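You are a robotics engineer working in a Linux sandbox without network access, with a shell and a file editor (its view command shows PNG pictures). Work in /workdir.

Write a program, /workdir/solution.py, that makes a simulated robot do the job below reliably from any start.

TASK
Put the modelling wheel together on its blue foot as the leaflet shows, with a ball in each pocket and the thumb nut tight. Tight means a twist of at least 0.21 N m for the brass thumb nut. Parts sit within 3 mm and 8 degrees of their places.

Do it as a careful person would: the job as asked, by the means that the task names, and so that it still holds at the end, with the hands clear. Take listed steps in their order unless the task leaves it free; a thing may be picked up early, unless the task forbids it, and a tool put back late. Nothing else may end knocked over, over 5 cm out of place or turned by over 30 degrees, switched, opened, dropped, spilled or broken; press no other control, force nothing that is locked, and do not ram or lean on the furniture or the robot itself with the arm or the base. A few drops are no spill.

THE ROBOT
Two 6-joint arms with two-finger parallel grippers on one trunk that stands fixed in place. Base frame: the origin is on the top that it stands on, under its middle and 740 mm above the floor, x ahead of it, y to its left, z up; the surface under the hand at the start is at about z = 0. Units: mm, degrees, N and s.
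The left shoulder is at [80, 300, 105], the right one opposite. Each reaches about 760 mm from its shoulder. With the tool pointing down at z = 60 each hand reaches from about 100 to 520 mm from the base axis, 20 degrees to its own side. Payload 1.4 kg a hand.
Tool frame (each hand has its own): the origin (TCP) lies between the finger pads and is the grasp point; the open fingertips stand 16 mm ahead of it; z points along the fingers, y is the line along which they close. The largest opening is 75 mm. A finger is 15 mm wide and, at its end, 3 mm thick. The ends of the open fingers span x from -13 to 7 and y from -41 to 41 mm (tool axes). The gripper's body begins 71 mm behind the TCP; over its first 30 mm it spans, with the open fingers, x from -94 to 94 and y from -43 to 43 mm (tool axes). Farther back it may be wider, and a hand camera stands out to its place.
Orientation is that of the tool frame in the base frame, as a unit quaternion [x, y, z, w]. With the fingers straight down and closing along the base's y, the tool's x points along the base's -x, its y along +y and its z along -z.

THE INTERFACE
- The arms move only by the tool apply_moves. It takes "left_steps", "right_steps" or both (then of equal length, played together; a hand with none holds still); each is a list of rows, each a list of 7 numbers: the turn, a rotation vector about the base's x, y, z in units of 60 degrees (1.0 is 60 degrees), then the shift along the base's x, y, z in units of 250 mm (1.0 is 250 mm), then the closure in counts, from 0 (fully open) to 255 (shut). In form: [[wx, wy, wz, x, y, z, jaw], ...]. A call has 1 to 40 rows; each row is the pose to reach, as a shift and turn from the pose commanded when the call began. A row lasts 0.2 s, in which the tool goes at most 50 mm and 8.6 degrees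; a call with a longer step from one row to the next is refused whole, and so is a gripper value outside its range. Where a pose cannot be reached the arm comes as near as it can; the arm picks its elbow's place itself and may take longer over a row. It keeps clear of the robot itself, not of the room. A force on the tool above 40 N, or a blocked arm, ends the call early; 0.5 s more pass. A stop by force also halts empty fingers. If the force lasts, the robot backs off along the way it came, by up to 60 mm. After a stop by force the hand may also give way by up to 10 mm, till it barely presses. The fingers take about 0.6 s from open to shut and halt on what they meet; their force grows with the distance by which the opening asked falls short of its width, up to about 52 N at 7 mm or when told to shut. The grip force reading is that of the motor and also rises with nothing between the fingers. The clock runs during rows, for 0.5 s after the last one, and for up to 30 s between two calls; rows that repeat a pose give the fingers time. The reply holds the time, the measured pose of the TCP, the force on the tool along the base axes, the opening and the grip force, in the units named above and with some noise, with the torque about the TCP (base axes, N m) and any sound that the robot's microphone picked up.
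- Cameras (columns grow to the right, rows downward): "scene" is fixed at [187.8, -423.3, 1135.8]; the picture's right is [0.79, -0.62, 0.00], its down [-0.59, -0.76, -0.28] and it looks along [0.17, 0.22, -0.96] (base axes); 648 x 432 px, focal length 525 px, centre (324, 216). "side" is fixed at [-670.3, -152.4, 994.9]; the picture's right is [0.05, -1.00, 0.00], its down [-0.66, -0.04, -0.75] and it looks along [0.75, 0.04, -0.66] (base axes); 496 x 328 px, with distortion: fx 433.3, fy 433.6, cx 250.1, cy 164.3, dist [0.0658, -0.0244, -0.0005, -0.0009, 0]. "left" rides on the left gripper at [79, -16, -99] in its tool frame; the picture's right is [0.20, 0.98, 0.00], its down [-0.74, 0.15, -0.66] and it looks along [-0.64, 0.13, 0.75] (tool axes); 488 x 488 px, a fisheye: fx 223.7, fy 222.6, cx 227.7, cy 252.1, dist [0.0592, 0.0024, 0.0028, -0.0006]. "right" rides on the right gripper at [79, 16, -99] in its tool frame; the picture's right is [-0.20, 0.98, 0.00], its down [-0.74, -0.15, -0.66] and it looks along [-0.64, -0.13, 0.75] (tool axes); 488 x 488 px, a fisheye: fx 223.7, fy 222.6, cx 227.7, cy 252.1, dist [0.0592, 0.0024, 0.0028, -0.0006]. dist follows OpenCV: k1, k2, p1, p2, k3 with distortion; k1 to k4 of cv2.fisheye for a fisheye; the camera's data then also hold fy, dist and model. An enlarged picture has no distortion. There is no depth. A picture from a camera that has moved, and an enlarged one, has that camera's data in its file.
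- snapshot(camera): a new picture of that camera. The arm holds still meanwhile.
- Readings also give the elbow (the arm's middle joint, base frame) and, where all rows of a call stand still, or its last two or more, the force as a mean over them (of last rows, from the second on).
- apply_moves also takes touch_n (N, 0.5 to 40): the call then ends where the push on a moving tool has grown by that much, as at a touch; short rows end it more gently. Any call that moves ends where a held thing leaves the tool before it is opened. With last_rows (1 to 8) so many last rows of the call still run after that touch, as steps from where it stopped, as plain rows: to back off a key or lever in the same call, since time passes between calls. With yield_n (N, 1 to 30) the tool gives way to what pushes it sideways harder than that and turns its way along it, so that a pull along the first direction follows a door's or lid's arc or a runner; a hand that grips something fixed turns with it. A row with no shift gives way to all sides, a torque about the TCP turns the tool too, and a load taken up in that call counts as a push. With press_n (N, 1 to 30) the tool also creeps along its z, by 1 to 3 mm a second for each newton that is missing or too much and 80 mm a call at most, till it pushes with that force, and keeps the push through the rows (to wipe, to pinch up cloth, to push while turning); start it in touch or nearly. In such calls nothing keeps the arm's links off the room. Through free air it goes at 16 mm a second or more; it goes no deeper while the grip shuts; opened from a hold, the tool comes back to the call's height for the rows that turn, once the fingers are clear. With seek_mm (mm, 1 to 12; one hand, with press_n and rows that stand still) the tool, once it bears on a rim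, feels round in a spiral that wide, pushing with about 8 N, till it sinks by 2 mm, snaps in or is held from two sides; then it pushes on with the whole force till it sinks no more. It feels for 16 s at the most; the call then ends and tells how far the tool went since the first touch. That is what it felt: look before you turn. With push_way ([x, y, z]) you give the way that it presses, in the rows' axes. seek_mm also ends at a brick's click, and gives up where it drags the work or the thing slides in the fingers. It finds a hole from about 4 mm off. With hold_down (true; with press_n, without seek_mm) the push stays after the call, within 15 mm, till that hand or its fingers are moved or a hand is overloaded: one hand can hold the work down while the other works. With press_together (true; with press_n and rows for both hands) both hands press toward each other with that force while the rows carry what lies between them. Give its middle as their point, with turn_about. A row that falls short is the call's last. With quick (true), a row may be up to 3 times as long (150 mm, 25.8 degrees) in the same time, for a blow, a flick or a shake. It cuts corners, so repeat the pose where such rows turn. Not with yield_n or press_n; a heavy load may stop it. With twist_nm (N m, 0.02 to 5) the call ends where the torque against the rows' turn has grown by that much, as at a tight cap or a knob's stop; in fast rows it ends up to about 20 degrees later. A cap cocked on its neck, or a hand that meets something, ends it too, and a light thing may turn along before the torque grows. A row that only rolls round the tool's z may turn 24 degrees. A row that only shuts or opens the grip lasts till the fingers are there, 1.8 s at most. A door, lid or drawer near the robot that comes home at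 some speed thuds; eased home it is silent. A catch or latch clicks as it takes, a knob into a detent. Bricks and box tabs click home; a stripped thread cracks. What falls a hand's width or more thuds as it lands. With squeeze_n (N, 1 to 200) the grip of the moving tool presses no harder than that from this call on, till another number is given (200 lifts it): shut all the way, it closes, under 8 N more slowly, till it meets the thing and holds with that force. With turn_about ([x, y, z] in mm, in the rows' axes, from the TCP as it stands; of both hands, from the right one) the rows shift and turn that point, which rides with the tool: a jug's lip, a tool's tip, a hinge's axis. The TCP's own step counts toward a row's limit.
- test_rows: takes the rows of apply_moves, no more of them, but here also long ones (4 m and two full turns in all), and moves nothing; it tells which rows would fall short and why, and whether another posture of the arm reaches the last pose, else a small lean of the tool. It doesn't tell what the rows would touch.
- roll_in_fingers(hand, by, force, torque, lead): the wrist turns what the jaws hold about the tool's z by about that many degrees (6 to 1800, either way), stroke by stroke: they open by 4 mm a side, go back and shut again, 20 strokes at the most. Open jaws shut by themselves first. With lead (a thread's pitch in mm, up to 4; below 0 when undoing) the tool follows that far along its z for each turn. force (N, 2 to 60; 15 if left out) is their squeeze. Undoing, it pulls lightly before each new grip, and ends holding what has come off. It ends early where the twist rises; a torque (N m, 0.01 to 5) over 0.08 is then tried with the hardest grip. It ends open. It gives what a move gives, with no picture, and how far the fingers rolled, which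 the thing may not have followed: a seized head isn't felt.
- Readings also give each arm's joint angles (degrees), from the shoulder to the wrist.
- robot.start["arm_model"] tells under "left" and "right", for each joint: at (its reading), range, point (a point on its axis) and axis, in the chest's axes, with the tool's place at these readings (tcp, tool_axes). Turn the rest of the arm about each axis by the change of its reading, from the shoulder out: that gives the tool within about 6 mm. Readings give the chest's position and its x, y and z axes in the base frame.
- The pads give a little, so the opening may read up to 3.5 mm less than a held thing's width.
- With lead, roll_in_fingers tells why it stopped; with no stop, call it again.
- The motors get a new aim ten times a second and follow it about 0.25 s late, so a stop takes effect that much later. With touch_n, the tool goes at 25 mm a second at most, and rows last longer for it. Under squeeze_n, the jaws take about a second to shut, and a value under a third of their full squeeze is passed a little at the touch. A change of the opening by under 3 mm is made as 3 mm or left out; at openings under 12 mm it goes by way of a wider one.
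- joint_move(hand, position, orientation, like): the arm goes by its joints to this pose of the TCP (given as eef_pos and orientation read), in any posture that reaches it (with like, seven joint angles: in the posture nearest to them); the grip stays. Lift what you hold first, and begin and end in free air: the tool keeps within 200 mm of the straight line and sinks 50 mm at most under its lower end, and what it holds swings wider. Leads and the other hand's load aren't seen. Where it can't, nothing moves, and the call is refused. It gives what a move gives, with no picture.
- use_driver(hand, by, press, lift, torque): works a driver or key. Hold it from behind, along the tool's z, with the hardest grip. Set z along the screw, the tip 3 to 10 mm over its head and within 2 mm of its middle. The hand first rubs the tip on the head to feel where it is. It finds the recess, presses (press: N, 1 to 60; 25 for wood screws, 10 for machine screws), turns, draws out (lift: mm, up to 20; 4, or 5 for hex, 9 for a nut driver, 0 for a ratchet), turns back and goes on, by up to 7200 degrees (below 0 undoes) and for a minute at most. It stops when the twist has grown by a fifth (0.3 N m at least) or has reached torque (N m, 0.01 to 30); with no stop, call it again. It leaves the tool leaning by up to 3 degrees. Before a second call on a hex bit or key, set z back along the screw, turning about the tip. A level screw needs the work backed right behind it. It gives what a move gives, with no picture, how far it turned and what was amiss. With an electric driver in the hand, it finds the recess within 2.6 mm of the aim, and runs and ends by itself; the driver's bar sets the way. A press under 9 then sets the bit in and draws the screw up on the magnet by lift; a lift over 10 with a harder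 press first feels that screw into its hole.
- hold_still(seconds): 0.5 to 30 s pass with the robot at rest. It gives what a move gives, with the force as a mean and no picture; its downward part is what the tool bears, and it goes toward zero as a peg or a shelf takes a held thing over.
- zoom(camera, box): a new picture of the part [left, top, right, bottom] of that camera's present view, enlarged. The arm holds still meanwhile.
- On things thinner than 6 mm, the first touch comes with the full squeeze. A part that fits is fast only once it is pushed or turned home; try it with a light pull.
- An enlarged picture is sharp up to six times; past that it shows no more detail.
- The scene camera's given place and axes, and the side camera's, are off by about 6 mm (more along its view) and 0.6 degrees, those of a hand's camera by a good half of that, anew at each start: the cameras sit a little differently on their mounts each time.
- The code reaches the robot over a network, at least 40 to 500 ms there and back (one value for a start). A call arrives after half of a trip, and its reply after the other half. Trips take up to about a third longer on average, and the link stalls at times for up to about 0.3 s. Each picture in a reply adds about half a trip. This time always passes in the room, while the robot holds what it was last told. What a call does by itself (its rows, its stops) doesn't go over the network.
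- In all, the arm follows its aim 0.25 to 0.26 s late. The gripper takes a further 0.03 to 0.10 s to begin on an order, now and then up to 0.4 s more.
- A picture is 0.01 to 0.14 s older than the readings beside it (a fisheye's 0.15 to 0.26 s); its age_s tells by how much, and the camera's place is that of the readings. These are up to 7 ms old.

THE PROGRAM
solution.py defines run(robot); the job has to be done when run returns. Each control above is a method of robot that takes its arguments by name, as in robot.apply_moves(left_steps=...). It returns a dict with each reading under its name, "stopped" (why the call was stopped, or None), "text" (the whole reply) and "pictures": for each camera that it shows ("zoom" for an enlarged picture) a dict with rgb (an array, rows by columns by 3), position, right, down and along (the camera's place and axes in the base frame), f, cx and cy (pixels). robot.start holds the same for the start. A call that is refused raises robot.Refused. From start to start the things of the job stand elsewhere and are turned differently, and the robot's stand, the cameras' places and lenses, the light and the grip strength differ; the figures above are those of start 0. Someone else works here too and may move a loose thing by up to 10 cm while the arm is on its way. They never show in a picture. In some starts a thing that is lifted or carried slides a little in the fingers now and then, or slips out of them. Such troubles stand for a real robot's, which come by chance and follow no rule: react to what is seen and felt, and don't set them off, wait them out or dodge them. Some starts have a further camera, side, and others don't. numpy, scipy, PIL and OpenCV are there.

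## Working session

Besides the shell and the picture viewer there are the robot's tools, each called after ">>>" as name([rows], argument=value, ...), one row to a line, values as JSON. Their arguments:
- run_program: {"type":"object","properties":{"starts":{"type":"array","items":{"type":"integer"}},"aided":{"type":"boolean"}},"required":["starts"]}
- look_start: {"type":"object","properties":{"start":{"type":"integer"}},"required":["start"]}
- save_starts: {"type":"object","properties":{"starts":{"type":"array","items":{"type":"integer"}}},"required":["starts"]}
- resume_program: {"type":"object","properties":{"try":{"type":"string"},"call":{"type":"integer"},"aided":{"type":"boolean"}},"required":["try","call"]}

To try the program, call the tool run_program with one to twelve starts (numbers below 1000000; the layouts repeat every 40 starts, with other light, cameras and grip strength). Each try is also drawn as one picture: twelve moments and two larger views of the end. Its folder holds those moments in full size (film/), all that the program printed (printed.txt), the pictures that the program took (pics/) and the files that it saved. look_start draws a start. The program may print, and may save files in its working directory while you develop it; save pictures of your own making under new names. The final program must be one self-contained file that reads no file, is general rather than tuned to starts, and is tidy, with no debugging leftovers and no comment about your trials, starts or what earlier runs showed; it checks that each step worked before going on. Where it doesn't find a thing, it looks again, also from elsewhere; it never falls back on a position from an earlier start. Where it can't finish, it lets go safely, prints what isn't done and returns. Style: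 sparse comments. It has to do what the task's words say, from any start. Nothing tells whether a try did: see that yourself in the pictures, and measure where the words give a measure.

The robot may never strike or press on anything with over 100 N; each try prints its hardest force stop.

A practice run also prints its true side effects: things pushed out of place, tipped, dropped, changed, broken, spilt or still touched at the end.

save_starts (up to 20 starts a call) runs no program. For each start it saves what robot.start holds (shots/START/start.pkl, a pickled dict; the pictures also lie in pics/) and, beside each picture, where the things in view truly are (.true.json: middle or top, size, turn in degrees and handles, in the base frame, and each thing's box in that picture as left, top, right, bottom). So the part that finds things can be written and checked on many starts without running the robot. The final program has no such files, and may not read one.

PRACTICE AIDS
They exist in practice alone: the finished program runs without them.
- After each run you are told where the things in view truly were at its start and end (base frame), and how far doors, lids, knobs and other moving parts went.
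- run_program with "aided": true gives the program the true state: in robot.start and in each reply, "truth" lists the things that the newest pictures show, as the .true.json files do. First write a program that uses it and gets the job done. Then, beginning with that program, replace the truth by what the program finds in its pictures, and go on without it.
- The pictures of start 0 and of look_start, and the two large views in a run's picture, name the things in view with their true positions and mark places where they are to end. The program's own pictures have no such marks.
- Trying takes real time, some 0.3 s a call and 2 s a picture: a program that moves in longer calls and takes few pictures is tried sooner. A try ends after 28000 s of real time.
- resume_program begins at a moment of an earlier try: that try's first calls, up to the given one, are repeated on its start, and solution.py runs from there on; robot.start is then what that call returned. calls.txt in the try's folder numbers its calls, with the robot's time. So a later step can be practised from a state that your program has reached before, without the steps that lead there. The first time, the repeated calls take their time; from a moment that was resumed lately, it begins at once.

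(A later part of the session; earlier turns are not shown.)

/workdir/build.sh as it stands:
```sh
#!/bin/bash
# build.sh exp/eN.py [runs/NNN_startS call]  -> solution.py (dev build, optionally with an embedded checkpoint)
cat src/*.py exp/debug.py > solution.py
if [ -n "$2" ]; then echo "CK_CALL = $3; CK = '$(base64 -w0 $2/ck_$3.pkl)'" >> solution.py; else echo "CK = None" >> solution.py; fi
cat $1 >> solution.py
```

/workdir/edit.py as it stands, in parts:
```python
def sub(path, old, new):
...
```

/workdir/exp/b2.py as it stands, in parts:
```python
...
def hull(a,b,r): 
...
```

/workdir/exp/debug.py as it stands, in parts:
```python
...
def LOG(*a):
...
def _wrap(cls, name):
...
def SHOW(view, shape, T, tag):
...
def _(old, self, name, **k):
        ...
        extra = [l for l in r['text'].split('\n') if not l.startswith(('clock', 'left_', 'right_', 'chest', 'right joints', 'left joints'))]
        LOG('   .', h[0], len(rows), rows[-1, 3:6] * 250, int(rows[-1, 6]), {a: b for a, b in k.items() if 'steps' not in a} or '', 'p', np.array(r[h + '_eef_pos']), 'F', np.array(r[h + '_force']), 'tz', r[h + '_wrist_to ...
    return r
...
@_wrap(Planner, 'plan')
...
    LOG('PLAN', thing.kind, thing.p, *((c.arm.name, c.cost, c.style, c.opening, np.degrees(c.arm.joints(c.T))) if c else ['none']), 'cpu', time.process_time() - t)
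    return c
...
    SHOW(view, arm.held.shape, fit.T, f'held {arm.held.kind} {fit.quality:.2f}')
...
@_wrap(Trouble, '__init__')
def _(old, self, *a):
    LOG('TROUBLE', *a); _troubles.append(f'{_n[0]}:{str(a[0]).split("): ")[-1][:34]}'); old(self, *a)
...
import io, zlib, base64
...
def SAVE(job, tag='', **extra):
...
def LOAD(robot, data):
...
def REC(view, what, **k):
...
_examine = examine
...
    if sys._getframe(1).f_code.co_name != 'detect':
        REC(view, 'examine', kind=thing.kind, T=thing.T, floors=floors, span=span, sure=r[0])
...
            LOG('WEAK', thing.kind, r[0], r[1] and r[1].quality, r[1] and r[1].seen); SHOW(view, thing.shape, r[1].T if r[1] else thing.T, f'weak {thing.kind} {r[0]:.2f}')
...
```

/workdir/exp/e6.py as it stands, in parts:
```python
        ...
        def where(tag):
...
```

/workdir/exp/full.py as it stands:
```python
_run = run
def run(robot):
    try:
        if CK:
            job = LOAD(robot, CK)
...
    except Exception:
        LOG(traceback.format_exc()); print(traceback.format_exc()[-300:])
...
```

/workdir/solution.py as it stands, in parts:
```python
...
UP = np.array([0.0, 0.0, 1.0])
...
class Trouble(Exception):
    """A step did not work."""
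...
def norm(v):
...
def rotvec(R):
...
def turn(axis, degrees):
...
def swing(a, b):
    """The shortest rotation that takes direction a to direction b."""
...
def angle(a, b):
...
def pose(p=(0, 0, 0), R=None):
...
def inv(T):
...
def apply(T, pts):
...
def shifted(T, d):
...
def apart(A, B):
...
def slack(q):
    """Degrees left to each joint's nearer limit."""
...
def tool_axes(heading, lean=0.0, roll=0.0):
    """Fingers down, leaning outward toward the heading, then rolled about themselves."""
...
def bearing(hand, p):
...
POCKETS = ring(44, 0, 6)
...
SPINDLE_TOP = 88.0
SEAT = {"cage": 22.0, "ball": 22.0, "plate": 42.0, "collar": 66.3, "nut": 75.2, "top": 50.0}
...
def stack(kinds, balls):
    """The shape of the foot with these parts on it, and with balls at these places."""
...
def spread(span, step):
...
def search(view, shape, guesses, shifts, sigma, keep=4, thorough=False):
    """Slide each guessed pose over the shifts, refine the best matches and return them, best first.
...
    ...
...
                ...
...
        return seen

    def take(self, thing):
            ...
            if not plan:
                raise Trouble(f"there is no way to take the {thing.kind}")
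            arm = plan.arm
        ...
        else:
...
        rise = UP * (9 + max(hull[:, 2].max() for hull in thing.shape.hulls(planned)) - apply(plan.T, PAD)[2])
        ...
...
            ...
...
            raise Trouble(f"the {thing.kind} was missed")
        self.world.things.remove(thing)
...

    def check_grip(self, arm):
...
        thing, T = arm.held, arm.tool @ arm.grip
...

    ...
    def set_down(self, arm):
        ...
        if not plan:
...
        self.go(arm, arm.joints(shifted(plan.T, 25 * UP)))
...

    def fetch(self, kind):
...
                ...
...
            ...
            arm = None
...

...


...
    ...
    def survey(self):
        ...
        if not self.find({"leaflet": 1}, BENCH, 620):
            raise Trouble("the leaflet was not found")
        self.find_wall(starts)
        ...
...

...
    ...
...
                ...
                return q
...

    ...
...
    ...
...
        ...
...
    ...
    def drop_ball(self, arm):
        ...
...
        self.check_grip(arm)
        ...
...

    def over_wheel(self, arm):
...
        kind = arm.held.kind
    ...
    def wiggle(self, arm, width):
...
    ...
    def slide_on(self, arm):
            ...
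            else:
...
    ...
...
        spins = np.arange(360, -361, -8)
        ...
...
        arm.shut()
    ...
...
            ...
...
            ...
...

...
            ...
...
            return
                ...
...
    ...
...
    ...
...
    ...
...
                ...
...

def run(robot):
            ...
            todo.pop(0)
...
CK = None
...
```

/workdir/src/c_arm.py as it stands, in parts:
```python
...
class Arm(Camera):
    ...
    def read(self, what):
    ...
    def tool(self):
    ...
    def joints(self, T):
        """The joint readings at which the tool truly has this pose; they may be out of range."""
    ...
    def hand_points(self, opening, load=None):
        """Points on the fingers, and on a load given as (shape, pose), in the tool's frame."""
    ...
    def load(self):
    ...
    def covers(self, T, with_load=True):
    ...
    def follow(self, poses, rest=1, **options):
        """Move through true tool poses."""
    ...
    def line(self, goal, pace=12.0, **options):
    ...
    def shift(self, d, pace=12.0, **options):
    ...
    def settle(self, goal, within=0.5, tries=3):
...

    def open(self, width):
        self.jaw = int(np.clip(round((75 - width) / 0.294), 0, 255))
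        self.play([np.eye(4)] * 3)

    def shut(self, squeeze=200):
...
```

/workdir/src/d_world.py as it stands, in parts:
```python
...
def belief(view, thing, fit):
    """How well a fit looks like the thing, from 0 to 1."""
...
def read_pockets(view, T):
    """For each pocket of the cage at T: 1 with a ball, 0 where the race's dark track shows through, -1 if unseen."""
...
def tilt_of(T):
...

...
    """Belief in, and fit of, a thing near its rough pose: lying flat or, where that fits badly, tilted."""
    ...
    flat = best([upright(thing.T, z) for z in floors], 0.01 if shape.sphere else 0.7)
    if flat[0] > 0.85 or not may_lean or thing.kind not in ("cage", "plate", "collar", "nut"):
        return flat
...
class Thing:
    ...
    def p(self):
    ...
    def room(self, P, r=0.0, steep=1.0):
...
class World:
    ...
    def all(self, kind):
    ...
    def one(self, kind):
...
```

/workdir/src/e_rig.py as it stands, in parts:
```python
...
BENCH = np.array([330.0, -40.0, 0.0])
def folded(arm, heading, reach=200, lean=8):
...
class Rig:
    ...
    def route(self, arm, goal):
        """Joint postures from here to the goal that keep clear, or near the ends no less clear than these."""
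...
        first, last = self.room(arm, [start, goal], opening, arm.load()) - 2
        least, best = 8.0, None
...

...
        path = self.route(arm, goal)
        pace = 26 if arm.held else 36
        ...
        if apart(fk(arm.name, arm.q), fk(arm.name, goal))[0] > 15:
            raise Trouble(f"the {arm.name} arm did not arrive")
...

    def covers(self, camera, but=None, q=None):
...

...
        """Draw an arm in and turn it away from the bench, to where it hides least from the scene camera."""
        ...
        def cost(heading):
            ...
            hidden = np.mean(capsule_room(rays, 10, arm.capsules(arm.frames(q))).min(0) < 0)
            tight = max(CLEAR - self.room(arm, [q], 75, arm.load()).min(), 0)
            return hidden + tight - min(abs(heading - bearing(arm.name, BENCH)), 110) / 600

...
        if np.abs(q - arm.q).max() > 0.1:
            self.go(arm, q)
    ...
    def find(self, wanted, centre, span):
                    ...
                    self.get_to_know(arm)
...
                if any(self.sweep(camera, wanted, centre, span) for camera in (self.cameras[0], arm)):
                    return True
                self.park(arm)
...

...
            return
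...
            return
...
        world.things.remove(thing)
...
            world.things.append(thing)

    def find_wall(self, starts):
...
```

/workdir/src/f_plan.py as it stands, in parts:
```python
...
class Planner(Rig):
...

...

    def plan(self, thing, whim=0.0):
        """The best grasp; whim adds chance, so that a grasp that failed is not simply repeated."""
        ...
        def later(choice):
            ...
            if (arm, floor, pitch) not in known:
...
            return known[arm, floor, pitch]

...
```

```bash
cd /workdir && python3 - <<'EOF'
from edit import sub
sub('src/e_rig.py','''        start, opening = arm.q, max(arm.opening, 75 - 0.294 * arm.jaw)
''','''        start, opening = arm.q, arm.opening
''')
sub('src/e_rig.py','''    def go(self, arm, goal):
''','''    def go(self, arm, goal, opening=None):
''')
sub('src/e_rig.py','''            raise Trouble(f"the {arm.name} arm did not arrive")
''','''            raise Trouble(f"the {arm.name} arm did not arrive")
        if opening is not None and abs(opening - arm.opening) > 2:
            arm.open(opening)
''')
sub('src/e_rig.py','''    def park(self, arm, avoid=()):''','''    def park(self, arm):''')
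sub('src/e_rig.py','''self.room(arm, [q], 75).min(), 0)''','''self.room(arm, [q], 75, arm.load()).min(), 0)''')
sub('src/e_rig.py','''        free = [h for h in range(-120, 121, 20) if all(abs(h - used) > 30 for used in avoid)]
        q = folded(arm, min(free, key=cost))
''','''        q = folded(arm, min(range(-120, 121, 20), key=cost))
''')
sub('src/e_rig.py','''        arm.set_jaw(46)
''','')
sub('src/e_rig.py','''                arm.set_jaw(75)
                self.go(arm, q)
''','''                self.go(arm, q, 75)
''')
sub('src/e_rig.py','''                self.park(arm)
        return False
''','''                self.park(arm)
        return any(self.sweep(camera, wanted, centre, span, 0.5) for camera in self.cameras)

    def review(self, thing):
        """Check with the scene camera that a thing has not been moved, and follow it if it has."""
        scene, world = self.cameras[0], self.world
        if self.sees(scene, thing) < 0.6 or self.look(scene, thing) is not None:
            return
        if thing.kind == "foot":
            self.look(scene, thing, 120)
            return
        wanted = {thing.kind: len(world.all(thing.kind))}
        world.things.remove(thing)
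        if not self.sweep(scene, wanted, thing.p, 140):
            world.things.append(thing)
''')
sub('src/c_arm.py','''    def set_jaw(self, width):
        self.jaw = int(np.clip(round((75 - width) / 0.294), 0, 255))

    def open(self, width):
        self.set_jaw(width)
''','''    def open(self, width):
        self.jaw = int(np.clip(round((75 - width) / 0.294), 0, 255))
''')
EOF
cat > src/g_job.py <<'EOF'


# ---------------------------------------------------------------- taking parts and putting them down

class Handler(Planner):
    def __init__(self, robot):
        super().__init__(robot)
        self.mishaps, self.lost_at = 0, BENCH

    def use(self, arm):
        self.park(self.other(arm))
        self.get_to_know(arm)

    def measure(self, arm, thing, span):
        seen = self.look(arm, thing, span)
        if seen is None:
            if thing is not self.wheel:
                self.world.things.remove(thing)
                self.mirages.append(thing)
                self.lost_at = thing.p
            raise Trouble(f"the {thing.kind} is not where it was")
        return seen

    def take(self, thing):
        for _ in range(4):
            plan, planned = self.plan(thing, min(self.mishaps / 2, 2)), thing.T
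            if not plan:
                raise Trouble(f"there is no way to take the {thing.kind}")
            arm = plan.arm
            self.use(arm)
            hover = shifted(carried(plan.T, planned, thing.T), HOVER * UP)
            self.go(arm, within_limits(arm.joints(hover)), plan.opening)
            seen = self.measure(arm, thing, 16)
            if norm(seen[:3, 3] - planned[:3, 3]) < 8 and angle(seen[:3, 2], planned[:3, 2]) < 8:
                break
        else:
            raise Trouble(f"the {thing.kind} does not stay in its place")
        rise = UP * (9 + max(hull[:, 2].max() for hull in thing.shape.hulls(planned)) - apply(plan.T, PAD)[2])
        arm.line(shifted(carried(plan.T, planned, seen), rise))
        seen = self.measure(arm, thing, 6)
        T = carried(plan.T, planned, seen)
        arm.settle(shifted(T, rise), 1.5, 2)
        if arm.line(T, 5, touch_n=10) and apart(arm.tool, T)[0] > 3:
            raise Trouble(f"the fingers met something over the {thing.kind}")
        arm.settle(T, 1.0)
        arm.shut()
        if abs(arm.opening + 1 - GRIPS[thing.kind][0]) > 4:
            arm.open(max(plan.opening, arm.opening + 8))
            raise Trouble(f"the {thing.kind} was missed")
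        self.world.things.remove(thing)
        arm.held, arm.grip = thing, inv(T) @ seen
        on_spindle = norm((thing.p - self.wheel.p)[:2]) < 12
        arm.shift(UP * (ABOVE - thing.p[2] if on_spindle else 30), 8)
        return arm

    def check_grip(self, arm):
        """Measure how the part lies in the fingers now."""
        thing, T = arm.held, arm.tool @ arm.grip
        if arm.opening < GRIPS[thing.kind][0] - 9:
            raise Trouble(f"the {thing.kind} slipped out")
        view = arm.view(np.vstack(thing.shape.hulls(T, 16)), self.covers(arm, thing))
        wobble = 0.01 if thing.shape.sphere else 4
        shifts = spread(10, thing.shape.grain)[:, [0, 2, 1]] @ arm.tool[:3, :3].T
        for tilts in ([0], range(-30, 31, 4)):
            guesses = [arm.tool @ pose(PAD, turn("y", a)) @ pose(-PAD) @ arm.grip for a in tilts]
            fits = search(view, thing.shape, guesses, shifts, [3, 3, 3, wobble, wobble, 5], 5, True)
            if fits and fits[0].quality > 0.6:
                arm.grip = inv(arm.tool) @ fits[0].T
            if thing.shape.sphere or fits and fits[0].quality > 0.75:
                break
        LOG_GRIP(view, arm, T, fits)

    def let_go(self, arm, rise):
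        arm.open(GRIPS[arm.held.kind][0] + 9)
        arm.held, self.lost_at = None, arm.tool[:3, 3]
        arm.shift(rise * UP)

    def set_down(self, arm):
        thing = arm.held
        plan = self.onto_table(arm, thing.kind, arm.grip, thing.p)
        if not plan:
            raise Trouble(f"there is no place to put the {thing.kind} down")
        self.go(arm, arm.joints(shifted(plan.T, 25 * UP)))
        if not arm.line(shifted(plan.T, 5 * UP), 5, touch_n=7):
            arm.line(shifted(plan.T, -0.5 * UP), 2, touch_n=5)
        self.let_go(arm, 40)
        self.world.things.append(Thing(thing.kind, pose(plan.style)))

    def fetch(self, kind):
        """Get a part into a hand that can put it on the wheel, by way of the table if need be."""
        arm = next((arm for arm in self.arms if arm.held), None)
        for _ in range(4):
            if arm is None:
                self.park(self.other(self.main))
                if not self.world.all(kind) and not self.find({kind: 1}, self.lost_at, 450):
                    raise Trouble(f"no {kind} was found")
                arm = self.take(min(self.world.all(kind), key=lambda thing: norm(thing.p - self.wheel.p)))
            self.check_grip(arm)
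            if not self.needs_relay(arm, kind, arm.grip, arm.held.p)[0]:
                return arm
            self.set_down(arm)
            arm = None
        raise Trouble(f"no good grip on the {kind} was found")

    def withdraw(self, arm):
        """After a mishap: find out whether the hand still holds its part, and lift it clear."""
        if arm.held:
            arm.shut()
            if arm.opening < GRIPS[arm.held.kind][0] - 9:
                arm.held, self.lost_at = None, arm.tool[:3, 3]
        lowest = apply(arm.tool, arm.hand_points(arm.opening, arm.load()))[:, 2].min()
        for rise in np.arange(ABOVE - lowest, 3, -10):
            if slack(arm.joints(shifted(arm.tool, rise * UP))).min() > 0:
                arm.shift(rise * UP, 8)
                return


# ---------------------------------------------------------------- the job

ORDER = ("cage", "ball", "plate", "collar", "nut", "top")
NUT_GRIP = inv(grasp("nut", 1.5, 0, 0))
THREAD_PITCH, THREAD_START = 1.25, 83.0


class Job(Handler):
    def __init__(self, robot):
        super().__init__(robot)
        self.fitted, self.tight = [], False

    def survey(self):
        starts = [arm.q for arm in self.arms]
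        for arm in self.arms:
            self.go(arm, folded(arm, np.degrees(arm.q[0])))
        if not self.find({"leaflet": 1}, BENCH, 620):
            raise Trouble("the leaflet was not found")
        self.find_wall(starts)
        for arm in self.arms:
            self.park(arm)
        if not self.find({"board": 1, "foot": 1}, BENCH, 620):
            raise Trouble("the foot or the board of parts was not found")
        self.find({"plate": 1, "top": 1, "cage": 1}, self.wheel.p, 700)
        self.lost_at = self.world.one("board").p
        self.find({"nut": 1, "collar": 1, "ball": 6}, self.lost_at, 440)

    def restack(self, kind=None, on=True):
        """Record that a part is, or is not, on the wheel."""
        self.fitted = [k for k in self.fitted if k != kind] + [kind] * bool(kind and on)
        self.wheel.shape, self.wheel.mark = stack(self.fitted, self.pockets[self.filled]), None
        self.wheel.T = pose(self.wheel.p)

    def lookout(self, arm, T, share):
        """The posture nearest a pose from which the hand's camera sees that share of the wheel."""
        for d in sorted(spread(190, 24), key=norm):
            q = within_limits(arm.joints(shifted(T, d + UP * min(norm(d), 8))))
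            if self.sees(arm, self.wheel, q) > share and self.room(arm, [q], arm.opening, arm.load()).min() > 6:
                return q
        raise Trouble("the wheel cannot be seen")

    def stand_over_wheel(self):
        arm, heading, height = self.main, bearing(self.main.name, self.wheel.p), self.wheel.shape.height
        self.use(arm)
        T = pose(self.wheel.p + turn("z", heading) @ [25, 0, height + 42], tool_axes(heading, (height - 75) / 3))
        self.go(arm, self.lookout(arm, T, 0.5), 75)

    def on_spindle(self, camera, kind):
        """The pose of a part on the spindle, at whatever height; None if it is not there."""
        part, travel = Thing(kind, pose(self.wheel.p + UP * SEAT[kind])), SPINDLE_TOP - SEAT[kind]
        hulls = part.shape.hulls(part.T, 14) + part.shape.hulls(shifted(part.T, travel * UP))
        view = camera.view(np.vstack(hulls), self.covers(camera))
        guesses = [part.T @ pose(R=turn("z", a)) for a in range(0, 60 if kind == "cage" else 1, 6)]
        shifts = np.vstack([spread(4, part.shape.grain) + UP * h for h in np.arange(0, travel + 2, 2)])
        fits = search(view, part.shape, guesses, shifts, [2, 2, 4, 2, 2, 8], 8, True)
        LOG_SPINDLE(view, part, fits)
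        there = fits and belief(view, part, fits[0]) > 0.5 and norm((fits[0].p - part.p)[:2]) < 7
        return fits[0].T if there else None

    def look_at_pockets(self, camera):
        """Measure the pockets' places and see which are filled; gives the places as this picture has them."""
        cage = Thing("cage", pose(self.wheel.p + UP * SEAT["cage"], swing(POCKETS[0], self.pockets[0])))
        view = camera.view(np.vstack(cage.shape.hulls(cage.T, 20)), self.covers(camera))
        sure, fit = examine(view, cage, [SEAT["cage"]], 12, may_lean=False)
        if sure < 0.45:
            raise Trouble("the cage is not where it was")
        T = self.note(camera, view, cage, fit, [SEAT["cage"]])
        states = read_pockets(view, T)
        self.filled = np.where(states < 0, self.filled, states > 0)
        self.pockets, self.wheel.T = (apply(T, POCKETS) - T[:3, 3]) * [1, 1, 0], pose(cage.p - UP * SEAT["cage"])
        self.restack()
        LOG('pockets', states)
        return apply(T, POCKETS)

    def drop_ball(self, arm):
        plan = self.onto_wheel(arm, "ball", arm.grip)
        self.go(arm, arm.joints(shifted(plan.T, 25 * UP)))
        pocket = self.look_at_pockets(arm)[plan.style]
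        if self.filled[plan.style]:
            raise Trouble("the pocket is taken")
        self.check_grip(arm)
        T = shifted(plan.T, pocket + 14 * UP - apply(plan.T @ arm.grip, 10 * UP))
        arm.line(shifted(T, 5 * UP), 6)
        arm.settle(shifted(T, 5 * UP), 1.8, 2)
        arm.settle(T, 1.0, 1)
        self.let_go(arm, 34)
        self.filled[plan.style] = True
        self.look_at_pockets(arm)
        if not self.filled[plan.style]:
            raise Trouble("the ball missed its pocket")

    def over_wheel(self, arm):
        """Bring the held part just above the spindle; gives the tool's pose for each height of the part."""
        kind = arm.held.kind
        plan = self.onto_wheel(arm, kind, arm.grip)
        spin = (plan.T @ arm.grip)[:3, :3]
        self.go(arm, self.lookout(arm, shifted(plan.T, UP * (ABOVE - SEAT[kind])), 0.15))
        wheel = self.measure(arm, self.wheel, 12)

        def at(z):
            return carried(pose(UP * z, spin), pose(), wheel) @ inv(arm.grip)

        self.check_grip(arm)
        arm.settle(at(ABOVE), 8, 1)
        arm.line(at(SPINDLE_TOP + 4), 4)
        if self.sees(arm, self.wheel) > 0.12:
            wheel = self.measure(arm, self.wheel, 6)
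        self.check_grip(arm)
        arm.settle(at(SPINDLE_TOP + 2.5), 0.6)
        return at

    def wiggle(self, arm, width):
        """Circle with a light push, so that a bore that sits on an edge finds its way."""
        T, a, r = arm.tool, np.linspace(0, 7 * np.pi, 32), np.linspace(0.8, width, 32)
        path = np.column_stack([r * np.cos(a), r * np.sin(a), np.full(32, -1.0)])
        arm.follow([shifted(T, d) for d in path] + [T])

    def slide_on(self, arm):
        kind, at = arm.held.kind, self.over_wheel(arm)
        end = THREAD_START if kind == "nut" else SEAT[kind]
        for z in [z for z in (82, 61) if z > end + 5] + [end + 1.5]:
            for width in (0, 2.5, 3.5, 4.5, 0):
                arm.line(at(z), 4, touch_n=7)
                LOG('lower', z, arm.tool[:3, 3] - at(z)[:3, 3])
                if arm.tool[2, 3] < at(z)[2, 3] + 1.8:
                    break
                if width:
                    self.wiggle(arm, width)
            else:
                raise Trouble(f"the {kind} does not slide onto the spindle")
        arm.line(at(end - 1), 2, touch_n=7)
        self.restack(kind)
        self.let_go(arm, 25 if kind == "nut" else 48)

    def turning_range(self, centre):
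        """The widest run of spins, clockwise, through which the hand can turn the nut."""
        spins = np.arange(360, -361, -8)
        qs = [self.main.joints(pose(centre, turn("z", a)) @ inv(NUT_GRIP)) for a in spins]
        free = (self.room(self.main, qs, 42, steep=4).min(1) > 3) & [slack(q).min() > 3 for q in qs]
        spins = max(np.split(spins, np.flatnonzero(~free)), key=len)[1:]
        if len(spins) < 8:
            raise Trouble("there is no room to turn the nut")
        return spins

    def pull_tight(self, arm, centre):
        """Turn on in small steps with the hardest grip; tells whether the twist rose well over the one asked."""
        arm.shut()
        twists = []
        while len(twists) < (20 if max(twists, default=0) > 0.12 else 7):
            arm.follow([pose(centre, turn("z", -3)) @ pose(-centre) @ arm.tool], rest=2)
            twists.append((arm.read("wrist_torque") + np.cross(arm.tool[:3, 3] - centre, arm.read("force")) / 1000)[2])
            LOG('twist', twists[-1])
            if twists[-1] > 0.45 or sum(twist > 0.28 for twist in twists) >= 4:
                return True
        return False

    def tighten(self):
        arm, centre = self.main, self.wheel.p + UP * THREAD_START
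        spins, heights, snug = self.turning_range(self.wheel.p + UP * SEAT["nut"]), [], False

        def at(spin, sink=0.0):
            return pose(centre - UP * sink, turn("z", spin)) @ inv(NUT_GRIP)

        self.use(arm)
        self.go(arm, arm.joints(at(spins[0], -24)), 42)
        while len(heights) < 8 or heights[-8] - heights[-1] > 0.8:
            nut = self.on_spindle(arm, "nut")
            if nut is None:
                raise Trouble("the nut is not on the spindle")
            centre = nut[:3, 3]
            heights.append(centre[2] - self.wheel.p[2])
            arm.settle(at(spins[0]), 1.0)
            if (snug or len(heights) > 2 and heights[-3] - heights[-1] < 0.4) and heights[-1] < SEAT["nut"] + 2:
                self.tight, snug = self.pull_tight(arm, centre), False
            else:
                arm.shut(35)
                push = 1.0 if heights[-1] > THREAD_START - 1.5 else 0.0
                snug = arm.follow([at(a, push + (spins[0] - a) / 360 * THREAD_PITCH) for a in spins[1:]], twist_nm=0.15)
            arm.open(42)
            if self.tight:
                arm.shift(30 * UP)
                return
            here = np.argmin([apart(arm.tool, at(a))[1] for a in spins])
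            arm.follow([at(a) for a in spins[here:0:-2]] + [at(spins[0])], quick=True)
        raise Trouble("the nut does not screw down")

    def verify(self, kind):
        self.stand_over_wheel()
        if kind == "ball":
            self.look_at_pockets(self.main)
            if not self.filled.all():
                raise Trouble("a pocket is empty")
            return
        T = self.on_spindle(self.main, kind)
        if T is None or abs(T[2, 3] - self.wheel.p[2] - SEAT[kind]) > 2.5 or tilt_of(T) > 5:
            if T is not None and kind != "nut":
                self.restack(kind, False)
                self.world.things.append(Thing(kind, T))
                self.take(self.world.things[-1])
            raise Trouble(f"the {kind} does not sit in its place")
        if kind == "cage":
            self.look_at_pockets(self.main)

    def take_stock(self, kind):
        """After a mishap: clear the view and see where everything is now."""
        scene = self.cameras[0]
        for arm in self.arms:
            self.withdraw(arm)
            self.park(arm)
        if kind in self.fitted and self.on_spindle(scene, kind) is None:
            self.restack(kind, False)
        for thing in [thing for thing in self.world.things if thing.kind != "leaflet"]:
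            self.review(thing)
        held = any(arm.held for arm in self.arms)
        if kind == "ball":
            self.look_at_pockets(scene)
        elif not held and self.on_spindle(scene, kind) is not None:
            self.world.things = [thing for thing in self.world.things if thing.kind != kind]
            self.restack(kind)
        self.sweep(scene, {kind: self.lacking(kind) - held}, self.lost_at, 300)

    def lacking(self, kind):
        return 6 - self.filled.sum() if kind == "ball" else int(kind not in self.fitted)

    def add(self, kind):
        """Put the parts of one kind in their places, going on after each mishap from what is found."""
        for self.mishaps in range(20 if kind == "ball" else 10):
            try:
                if self.mishaps:
                    self.take_stock(kind)
                while self.lacking(kind):
                    (self.drop_ball if kind == "ball" else self.slide_on)(self.fetch(kind))
                if kind == "nut" and not self.tight:
                    self.tighten()
                return self.verify(kind)
            except Trouble as trouble:
                last = trouble
        raise last

    def clear_hands(self):
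        for arm in self.arms:
            for step in (self.withdraw, self.set_down, self.park):
                try:
                    if arm.held or step != self.set_down:
                        step(arm)
                except Trouble as trouble:
                    print(f"While clearing the {arm.name} hand: {trouble}")


def run(robot):
    job, todo = Job(robot), list(ORDER)
    try:
        job.survey()
        while todo:
            job.add(todo[0])
            todo.pop(0)
        print("The wheel is assembled and the nut is tight.")
    except Trouble as trouble:
        print(f"Not done: {', '.join(todo)} ({trouble}).")
    job.clear_hands()
EOF
python3 - <<'EOF'
from edit import sub
sub('src/d_world.py','def examine(view, thing, floors, span, thorough=True):','def examine(view, thing, floors, span, thorough=True, may_lean=True):')
sub('src/d_world.py','if flat[0] > 0.85 or thing.kind','if flat[0] > 0.85 or not may_lean or thing.kind')
sub('src/f_plan.py','''    def plan(self, thing, whim=0.0):''','''    def needs_relay(self, arm, kind, grip, near):
        """Whether a part held so is better put down and taken anew, and the cost of the better way."""
        direct = self.onto_wheel(arm, kind, grip)
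        cost = direct.cost + (kind != "ball") * (lean_of(inv(grip)) / 30) ** 2
        relay = 4 + self.onto_table(arm, kind, grip, near).cost if cost > 5 else np.inf
        return relay < cost or not direct, min(cost, relay)

    def plan(self, thing, whim=0.0):''')
sub('src/f_plan.py','''                grip = inv(grasp(kind, floor, 0, pitch))
                cost = self.onto_wheel(arm, kind, grip).cost + (pitch / 30) ** 2
                known[arm, floor, pitch] = cost if cost < 5 else min(
                    cost, 4 + self.onto_table(arm, kind, grip, thing.p).cost)
''','''                known[arm, floor, pitch] = self.needs_relay(arm, kind, inv(grasp(kind, floor, 0, pitch)), thing.p)[1]
''')
s=open('exp/debug.py').read()
a=s.index("@_wrap(Job, 'check_grip')"); b=s.index("@_wrap(Trouble")
s=s[:a]+'''def LOG_GRIP(view, arm, T, fits):
    if not fits: return LOG('grip', 'NO FIT')
    fit = fits[0]; g = inv(arm.tool) @ T; n = inv(arm.tool) @ fit.T
    SHOW(view, arm.held.shape, fit.T, f'held {arm.held.kind} {fit.quality:.2f}')
    LOG('grip', arm.held.kind, 'q', fit.quality, 'seen', fit.seen, 'd', n[:3, 3] - g[:3, 3], np.degrees(rotvec(n[:3, :3] @ g[:3, :3].T)))
def LOG_SPINDLE(view, part, fits):
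    REC(view, 'spindle', kind=part.kind, T=part.T)
    if not fits: return LOG('spindle', part.kind, 'NO FIT')
    fit = fits[0]; SHOW(view, part.shape, fit.T, f'spindle {part.kind} {fit.quality:.2f}')
    LOG('spindle', view.cam, part.kind, 'q', fit.quality, 'b', belief(view, part, fit), 'seen', fit.seen, 'off', fit.p - part.p, 'tilt', tilt_of(fit.T))
@_wrap(Job, 'add')
def _(old, self, kind):
    SAVE(self, kind, kind=kind); old(self, kind)
'''+s[b:]
s=s.replace("def _(old, self, thing):\n    t = time.process_time(); c = old(self, thing)","def _(old, self, thing, *a):\n    t = time.process_time(); c = old(self, thing, *a)")
s=s.replace("def examine(view, thing, floors, span, *a):\n    r = _examine(view, thing, floors, span, *a)","def examine(view, thing, floors, span, *a, **k):\n    r = _examine(view, thing, floors, span, *a, **k)")
s=s.replace("if r[0] < 0.7:","if r[0] < (0.7 if k.get('may_lean', True) else 0.55):")
s=s.replace("'w', r[h + '_opening'],","'w', r[h + '_opening'], 'g', r[h + '_gripper_force'],")
s=s.replace("    LOG('TROUBLE', *a); old(self, *a)","    LOG('TROUBLE', *a); _troubles.append(f'{_n[0]}:{str(a[0]).split(\"): \")[-1][:34]}'); old(self, *a)\n_troubles = []")
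open('exp/debug.py','w').write(s)
open('exp/full.py','w').write('''_run = run
def run(robot):
    try:
        if CK:
            job = LOAD(robot, CK)
            for kind in ORDER[ORDER.index(job.extra['kind']):]: job.add(kind)
            job.clear_hands(); print('done')
        else: _run(robot)
    except Exception:
        LOG(traceback.format_exc()); print(traceback.format_exc()[-300:])
    print('; '.join(_troubles)[:400], 'real', int(time.time() - _t0), 'cpu', int(time.process_time()))
''')
EOF
./build.sh exp/full.py; python3 -m pyflakes solution.py 2>/dev/null | head; python3 exp/p1.py 9 15
```

```text
9 ca:r16/0.5/0.1 ba:r8/0.2/0.1 ba:r8/0.2/0.2 ba:r8/1.0/1.0 ba:r16/1.5/1.1 ba:r8/1.9/1.9 ba:r38/3.1/1.9 pl:r8/0.1/0.0 co:r8/0.1/0.0 nu:r32/3.5/0.8 to:r24/1.4/0.4 20s
15 ca:r44/7.0/1.6 ba:r8/0.3/0.1 ba:r8/0.4/0.2 ba:r16/1.1/1.0 ba:r24/1.7/1.0 ba:r24/2.3/1.9 ba:r32/2.7/1.9 pl:r8/0.1/0.0 co:r8/0.1/0.0 nu:r8/0.1/0.0 to:r24/1.4/0.4 20s
```

```bash
cd /workdir && cat >> exp/debug.py <<'EOF'
_true = {}
@_wrap(Link, 'call')
def _(old, self, name, **k):
    r = old(self, name, **k)
    for t in r.get('truth', ()) if name == 'zoom' else ():
        n = t['name'].split()[-1]; c = np.array(t['centre']); seen = _true.setdefault(n, [])
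        if seen and (min(norm(c - p) for p in seen) if n == 'ball' else norm(c - seen[-1])) > 2.5 and (n != 'ball' or len(seen) >= 6) and t['foot_top_z'][0] < 21:
            LOG('TRUE', n, c, 'tilt', t['tilt'])
        if n != 'ball' or not seen or min(norm(c - p) for p in seen) > 2.5: seen.append(c)
    return r
EOF
./build.sh exp/full.py
```

```text
(no output)
```

>>> run_program(starts=[8,9,1,0,5], aided=true)

```text
start 8: the program ran to its end; ended at 2177 s after 3258 calls; force stops 0; side effects: none; picture: runs/014_start8/film.png
truly, at the start (base frame, mm): brass ball cage middle [367.0, 5.0, 24.0], turned -86.0 degrees; steel ball middle [156.0, -76.0, 10.0], turned 84.0 degrees; steel ball middle [451.0, -159.0, 10.0], turned 172.0 degrees; steel ball middle [281.0, -108.0, 10.0], turned -41.0 degrees; steel ball middle [244.0, 199.0, 10.0], turned 70.0 degrees; steel ball middle [405.0, -174.0, 10.0], turned 63.0 degrees; steel ball middle [428.0, -228.0, 10.0], turned 156.0 degrees; aluminium turning plate middle [251.0, -431.0, 12.0], turned -59.0 degrees; steel collar middle [344.0, -178.0, 5.0], turned 73.0 degrees; round plywood top middle [388.0, -710.0, 48.0], turned 52.0 degrees; brass thumb nut middle [232.0, 57.0, 20.0], turned -65.0 degrees; iron wheel foot middle [230.0, -230.0, 44.0], turned -90.0 degrees; leaflet middle [596.0, -149.0, 133.0], turned -94.0 degrees; bearing board middle [316.0, 39.0, 13.0], turned -86.0 degrees
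truly, at the end (base frame, mm): brass ball cage middle [231.0, -230.0, 32.0], turned -137.0 degrees; steel ball middle [244.0, -188.0, 32.0], turned 66.0 degrees; steel ball middle [201.0, -198.0, 32.0], turned -141.0 degrees; steel ball middle [273.0, -220.0, 32.0], turned -25.0 degrees; steel ball middle [217.0, -271.0, 32.0], turned 7.0 degrees; steel ball middle [260.0, -262.0, 32.0], turned 56.0 degrees; steel ball middle [255.0, -225.0, 39.0], turned 170.0 degrees; aluminium turning plate middle [251.0, -431.0, 12.0], turned -59.0 degrees; steel collar middle [344.0, -178.0, 5.0], turned 73.0 degrees; round plywood top middle [388.0, -710.0, 48.0], turned 52.0 degrees; brass thumb nut middle [231.0, 56.0, 20.0], turned -65.0 degrees; iron wheel foot middle [230.0, -230.0, 44.0], turned -90.0 degrees
Not done: ball, plate, collar, nut, top (no ball was found).
107:the pocket is taken; 382:no ball was found; 518:the ball is not where it was; 682:no ball was found; 843:no ball was found; 1007:no ball was found; 1169:no ball was found; 1335:no ball was found; 1500:no ball was found; 1664:no ball was found; 1828:no ball was found; 1991:no ball was found; 2148:no ball was found; 2306:no ball was found; 2466:no ball was found; 2623:no ball was found; 2783:no  real 2911 cpu 676

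start 9: the program ran to its end; ended at 560 s after 376 calls; force stops 0; side effects: none; picture: runs/014_start9/film.png
truly, at the start (base frame, mm): brass ball cage middle [415.0, 35.0, 24.0], turned -90.0 degrees; steel ball middle [231.0, 85.0, 10.0], turned 150.0 degrees; steel ball middle [188.0, 91.0, 10.0], turned -2.0 degrees; steel ball middle [332.0, 223.0, 10.0], turned 51.0 degrees; steel ball middle [416.0, -222.0, 10.0], turned 103.0 degrees; steel ball middle [393.0, -147.0, 10.0], turned -170.0 degrees; steel ball middle [489.0, -261.0, 10.0], turned -45.0 degrees; aluminium turning plate middle [209.0, -429.0, 12.0], turned 67.0 degrees; steel collar middle [421.0, -88.0, 5.0], turned 1.0 degrees; round plywood top middle [485.0, -572.0, 48.0], turned 139.0 degrees; brass thumb nut middle [399.0, 176.0, 20.0], turned 124.0 degrees; iron wheel foot middle [280.0, -180.0, 44.0], turned -90.0 degrees; bearing board middle [368.0, 72.0, 13.0], turned -90.0 degrees; leaflet middle [657.0, -179.0, 133.0], turned -93.0 degrees
truly, at the end (base frame, mm): brass ball cage middle [280.0, -180.0, 32.0], turned -106.0 degrees; steel ball middle [238.0, -168.0, 32.0], turned 13.0 degrees; steel ball middle [249.0, -211.0, 32.0], turned -76.0 degrees; steel ball middle [332.0, 223.0, 10.0], turned 51.0 degrees; steel ball middle [270.0, -138.0, 32.0], turned 131.0 degrees; steel ball middle [312.0, -149.0, 32.0], turned -165.0 degrees; steel ball middle [291.0, -223.0, 32.0], turned -60.0 degrees; aluminium turning plate middle [209.0, -429.0, 12.0], turned 67.0 degrees; steel collar middle [421.0, -88.0, 5.0], turned 1.0 degrees; round plywood top middle [485.0, -572.0, 48.0], turned 139.0 degrees; brass thumb nut middle [399.0, 176.0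, 20.0], turned 124.0 degrees; iron wheel foot middle [280.0, -180.0, 44.0], turned -90.0 degrees
Not done: ball, plate, collar, nut, top (a pocket is empty).
89:the pocket is taken; 144:the pocket is taken; 188:a pocket is empty; 199:a pocket is empty; 210:a pocket is empty; 221:a pocket is empty; 232:a pocket is empty; 243:a pocket is empty; 254:a pocket is empty; 265:a pocket is empty; 276:a pocket is empty; 287:a pocket is empty; 298:a pocket is empty; 309:a pocket is empty; 320:a pocket is empty; 331:a pocket is empty; 342:a pocket is empty; 353:a  real 501 cpu 98

start 1: the program ran to its end; ended at 1007 s after 493 calls; force stops 0; side effects: none; picture: runs/014_start1/film.png
truly, at the start (base frame, mm): brass ball cage middle [421.0, -109.0, 24.0], turned -170.0 degrees; steel ball middle [417.0, 8.0, 24.0], turned 20.0 degrees; steel ball middle [318.0, -116.0, 24.0], turned 162.0 degrees; steel ball middle [437.0, -339.0, 10.0], turned -139.0 degrees; steel ball middle [425.0, -222.0, 10.0], turned 167.0 degrees; steel ball middle [244.0, -19.0, 10.0], turned 57.0 degrees; steel ball middle [437.0, 71.0, 24.0], turned -34.0 degrees; aluminium turning plate middle [252.0, -473.0, 12.0], turned 62.0 degrees; steel collar middle [196.0, 174.0, 5.0], turned 154.0 degrees; round plywood top middle [334.0, -690.0, 48.0], turned 86.0 degrees; brass thumb nut middle [217.0, -138.0, 6.0], turned -95.0 degrees; iron wheel foot middle [280.0, -280.0, 44.0], turned -90.0 degrees; leaflet middle [615.0, -350.0, 133.0], turned -88.0 degrees; bearing board middle [372.0, -29.0, 13.0], turned -92.0 degrees
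truly, at the end (base frame, mm): brass ball cage middle [280.0, -279.0, 32.0], turned 179.0 degrees; steel ball middle [242.0, -257.0, 32.0], turned -20.0 degrees; steel ball middle [318.0, -302.0, 32.0], turned 140.0 degrees; steel ball middle [281.0, -236.0, 32.0], turned -66.0 degrees; steel ball middle [319.0, -258.0, 32.0], turned 166.0 degrees; steel ball middle [280.0, -324.0, 32.0], turned -121.0 degrees; steel ball middle [242.0, -301.0, 32.0], turned -63.0 degrees; aluminium turning plate middle [281.0, -280.0, 54.0], turned 120.0 degrees; steel collar middle [280.0, -280.0, 70.0], turned 82.0 degrees; round plywood top middle [334.0, -690.0, 48.0], turned 86.0 degrees; brass thumb nut middle [280.0, -280.0, 81.0], turned -127.0 degrees; clay slip tub middle [260.0, 780.0, 54.0], turned -90.0 degrees; iron wheel foot middle [280.0, -280.0, 44.0], turned -90.0 degrees
Not done: nut, top (the nut is not on the spindle).
93:the pocket is taken; 110:the pocket is taken; 127:the pocket is taken; 144:the pocket is taken; 343:the nut is not on the spindle; 365:the nut is not on the spindle; 381:the nut is not on the spindle; 397:the nut is not on the spindle; 413:the nut is not on the spindle; 429:the nut is not on the spindle; 445:the nut is not on the spindle; 460:the nut is not on the spindle; 475:the nut is not on real 901 cpu 104

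start 0: the program ran to its end; ended at 682 s after 407 calls; force stops 0; side effects: none; picture: runs/014_start0/film.png
truly, at the start (base frame, mm): brass ball cage middle [304.0, 71.0, 24.0], turned -45.0 degrees; steel ball middle [340.0, -77.0, 10.0], turned 160.0 degrees; steel ball middle [169.0, -83.0, 10.0], turned 144.0 degrees; steel ball middle [486.0, -21.0, 10.0], turned -29.0 degrees; steel ball middle [398.0, 5.0, 10.0], turned -108.0 degrees; steel ball middle [88.0, 131.0, 10.0], turned -120.0 degrees; steel ball middle [141.0, 205.0, 10.0], turned 101.0 degrees; aluminium turning plate middle [575.0, -229.0, 12.0], turned -78.0 degrees; steel collar middle [199.0, 195.0, 13.0], turned -134.0 degrees; round plywood top middle [689.0, -452.0, 48.0], turned 169.0 degrees; brass thumb nut middle [107.0, -114.0, 6.0], turned -71.0 degrees; iron wheel foot middle [361.0, -177.0, 44.0], turned -45.0 degrees; bearing board middle [244.0, 64.0, 13.0], turned -45.0 degrees; leaflet middle [560.0, 92.0, 133.0], turned -43.0 degrees
truly, at the end (base frame, mm): brass ball cage middle [361.0, -176.0, 32.0], turned -90.0 degrees; steel ball middle [405.0, -176.0, 32.0], turned 113.0 degrees; steel ball middle [339.0, -215.0, 32.0], turned -1.0 degrees; steel ball middle [339.0, -138.0, 32.0], turned -29.0 degrees; steel ball middle [384.0, -215.0, 32.0], turned -136.0 degrees; steel ball middle [317.0, -176.0, 32.0], turned 149.0 degrees; steel ball middle [383.0, -139.0, 32.0], turned 56.0 degrees; aluminium turning plate middle [361.0, -177.0, 54.0], turned -63.0 degrees; steel collar middle [360.0, -177.0, 71.0], turned -40.0 degrees; round plywood top middle [362.0, -177.0, 97.0], turned -162.0 degrees; brass thumb nut middle [361.0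, -177.0, 82.0], turned 109.0 degrees; iron wheel foot middle [361.0, -177.0, 44.0], turned -45.0 degrees
The wheel is assembled and the nut is tight.
156:a pocket is empty; 177:the pocket is taken; 190:the pocket is taken real 658 cpu 78

start 5: the program ran to its end; ended at 670 s after 432 calls; force stops 0; side effects: none; picture: runs/014_start5/film.png
truly, at the start (base frame, mm): brass ball cage middle [369.0, -96.0, 24.0], turned 51.0 degrees; steel ball middle [270.0, -21.0, 24.0], turned -145.0 degrees; steel ball middle [431.0, -230.0, 10.0], turned -10.0 degrees; steel ball middle [288.0, 40.0, 24.0], turned 148.0 degrees; steel ball middle [238.0, 56.0, 24.0], turned -148.0 degrees; steel ball middle [144.0, 12.0, 10.0], turned -2.0 degrees; steel ball middle [53.0, -77.0, 10.0], turned -160.0 degrees; aluminium turning plate middle [546.0, -274.0, 12.0], turned 138.0 degrees; steel collar middle [311.0, -211.0, 5.0], turned 8.0 degrees; round plywood top middle [604.0, -542.0, 48.0], turned 80.0 degrees; brass thumb nut middle [315.0, 4.0, 20.0], turned -150.0 degrees; iron wheel foot middle [361.0, -318.0, 44.0], turned -45.0 degrees; bearing board middle [244.0, -78.0, 13.0], turned -45.0 degrees; leaflet middle [673.0, -130.0, 133.0], turned -47.0 degrees
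truly, at the end (base frame, mm): brass ball cage middle [361.0, -318.0, 32.0], turned 13.0 degrees; steel ball middle [371.0, -361.0, 32.0], turned 176.0 degrees; steel ball middle [403.0, -331.0, 32.0], turned -19.0 degrees; steel ball middle [351.0, -275.0, 32.0], turned 97.0 degrees; steel ball middle [319.0, -305.0, 32.0], turned 137.0 degrees; steel ball middle [394.0, -288.0, 32.0], turned -131.0 degrees; steel ball middle [328.0, -348.0, 32.0], turned -179.0 degrees; aluminium turning plate middle [361.0, -318.0, 54.0], turned 161.0 degrees; steel collar middle [361.0, -318.0, 70.0], turned 40.0 degrees; round plywood top middle [362.0, -318.0, 97.0], turned 108.0 degrees; brass thumb nut middle [361.0, -318.0, 81.0], turned 127.0 degrees
The wheel is assembled and the nut is tight.
188:a pocket is empty; 221:the plate is not where it was real 695 cpu 83
```

```bash
cd /workdir; for s in 8 9 1 0 5; do echo start $s; grep "pockets\|TROUBLE" runs/014_start$s/log.txt | head -22 | sed 's/pockets //; s/TROUBLE.* is /!/; s/-1/./g' | tr -d ' ' | tr '\n' ' '; echo; done; python3 mont.py /tmp/m.png 4 0.62 runs/014_start8/v0107* runs/014_start9/v0089* runs/014_start9/v0144* runs/014_start9/v0188* runs/014_start1/v0093* runs/014_start0/v0156* runs/014_start0/v0177* runs/014_start5/v0188* runs/014_start1/v0343* runs/014_start5/v0221* $(ls runs/014_start9/v019*cage* | head -1)
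```

```text
start 8
[64][000000] [107][100001] [107]!taken [122][000000] [125][.00001] [131][100000] [143][.00000] [150][110000] [161][.10000] [167][010001] [181][.10001] [189][110001] [201][..000.] [207][..100.] [223][..100.] [229][.1101.] [382]TROUBLEnoballwasfound [389][111011] [518]!notwhereitwas [527][111011] [682]TROUBLEnoballwasfound [689][111011] 
start 9
[60][000000] [71][.00000] [77][.10000] [89][1.0000] [89]!taken [103][110001] [106][..0000] [112][..1000] [126][0.100.] [132][..1001] [144][1.1001] [144]!taken [156][111001] [159][...001] [166][..1101] [179][...101] [185][...111] [188][011111] [188]!empty [197][111111] [199][011111] [199]!empty 
start 1
[62][000000] [75][.00000] [81][.10000] [93][100001] [93]!taken [107][010000] [110][110001] [110]!taken [124][010000] [127][110001] [127]!taken [141][010000] [144][110001] [144]!taken [158][010000] [161][.10000] [167][110000] [179][..0000] [185][..1000] [197][..1000] [203][..1001] [230][....01] 
start 0
[59][000000] [73][010000] [79][110000] [91][1.000.] [97][1.0001] [109][..000.] [115][..100.] [127][..100.] [133][..101.] [147][..101.] [153][..111.] [156][101111] [156]!empty [165][101111] [177][.1111.] [177]!taken [187][101111] [190][.1111.] [190]!taken [201][101111] [204][..111.] [210][.1111.] 
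start 5
[59][000000] [73][.10000] [79][.10000] [123][..0000] [129][..0001] [142][..000.] [149][..100.] [161][..100.] [167][..1011] [179][..1.1.] [185][..111.] [188][101111] [188]!empty [197][101111] [209][.0111.] [215][.1111.] [218][111111] [221]!notwhereitwas 
```

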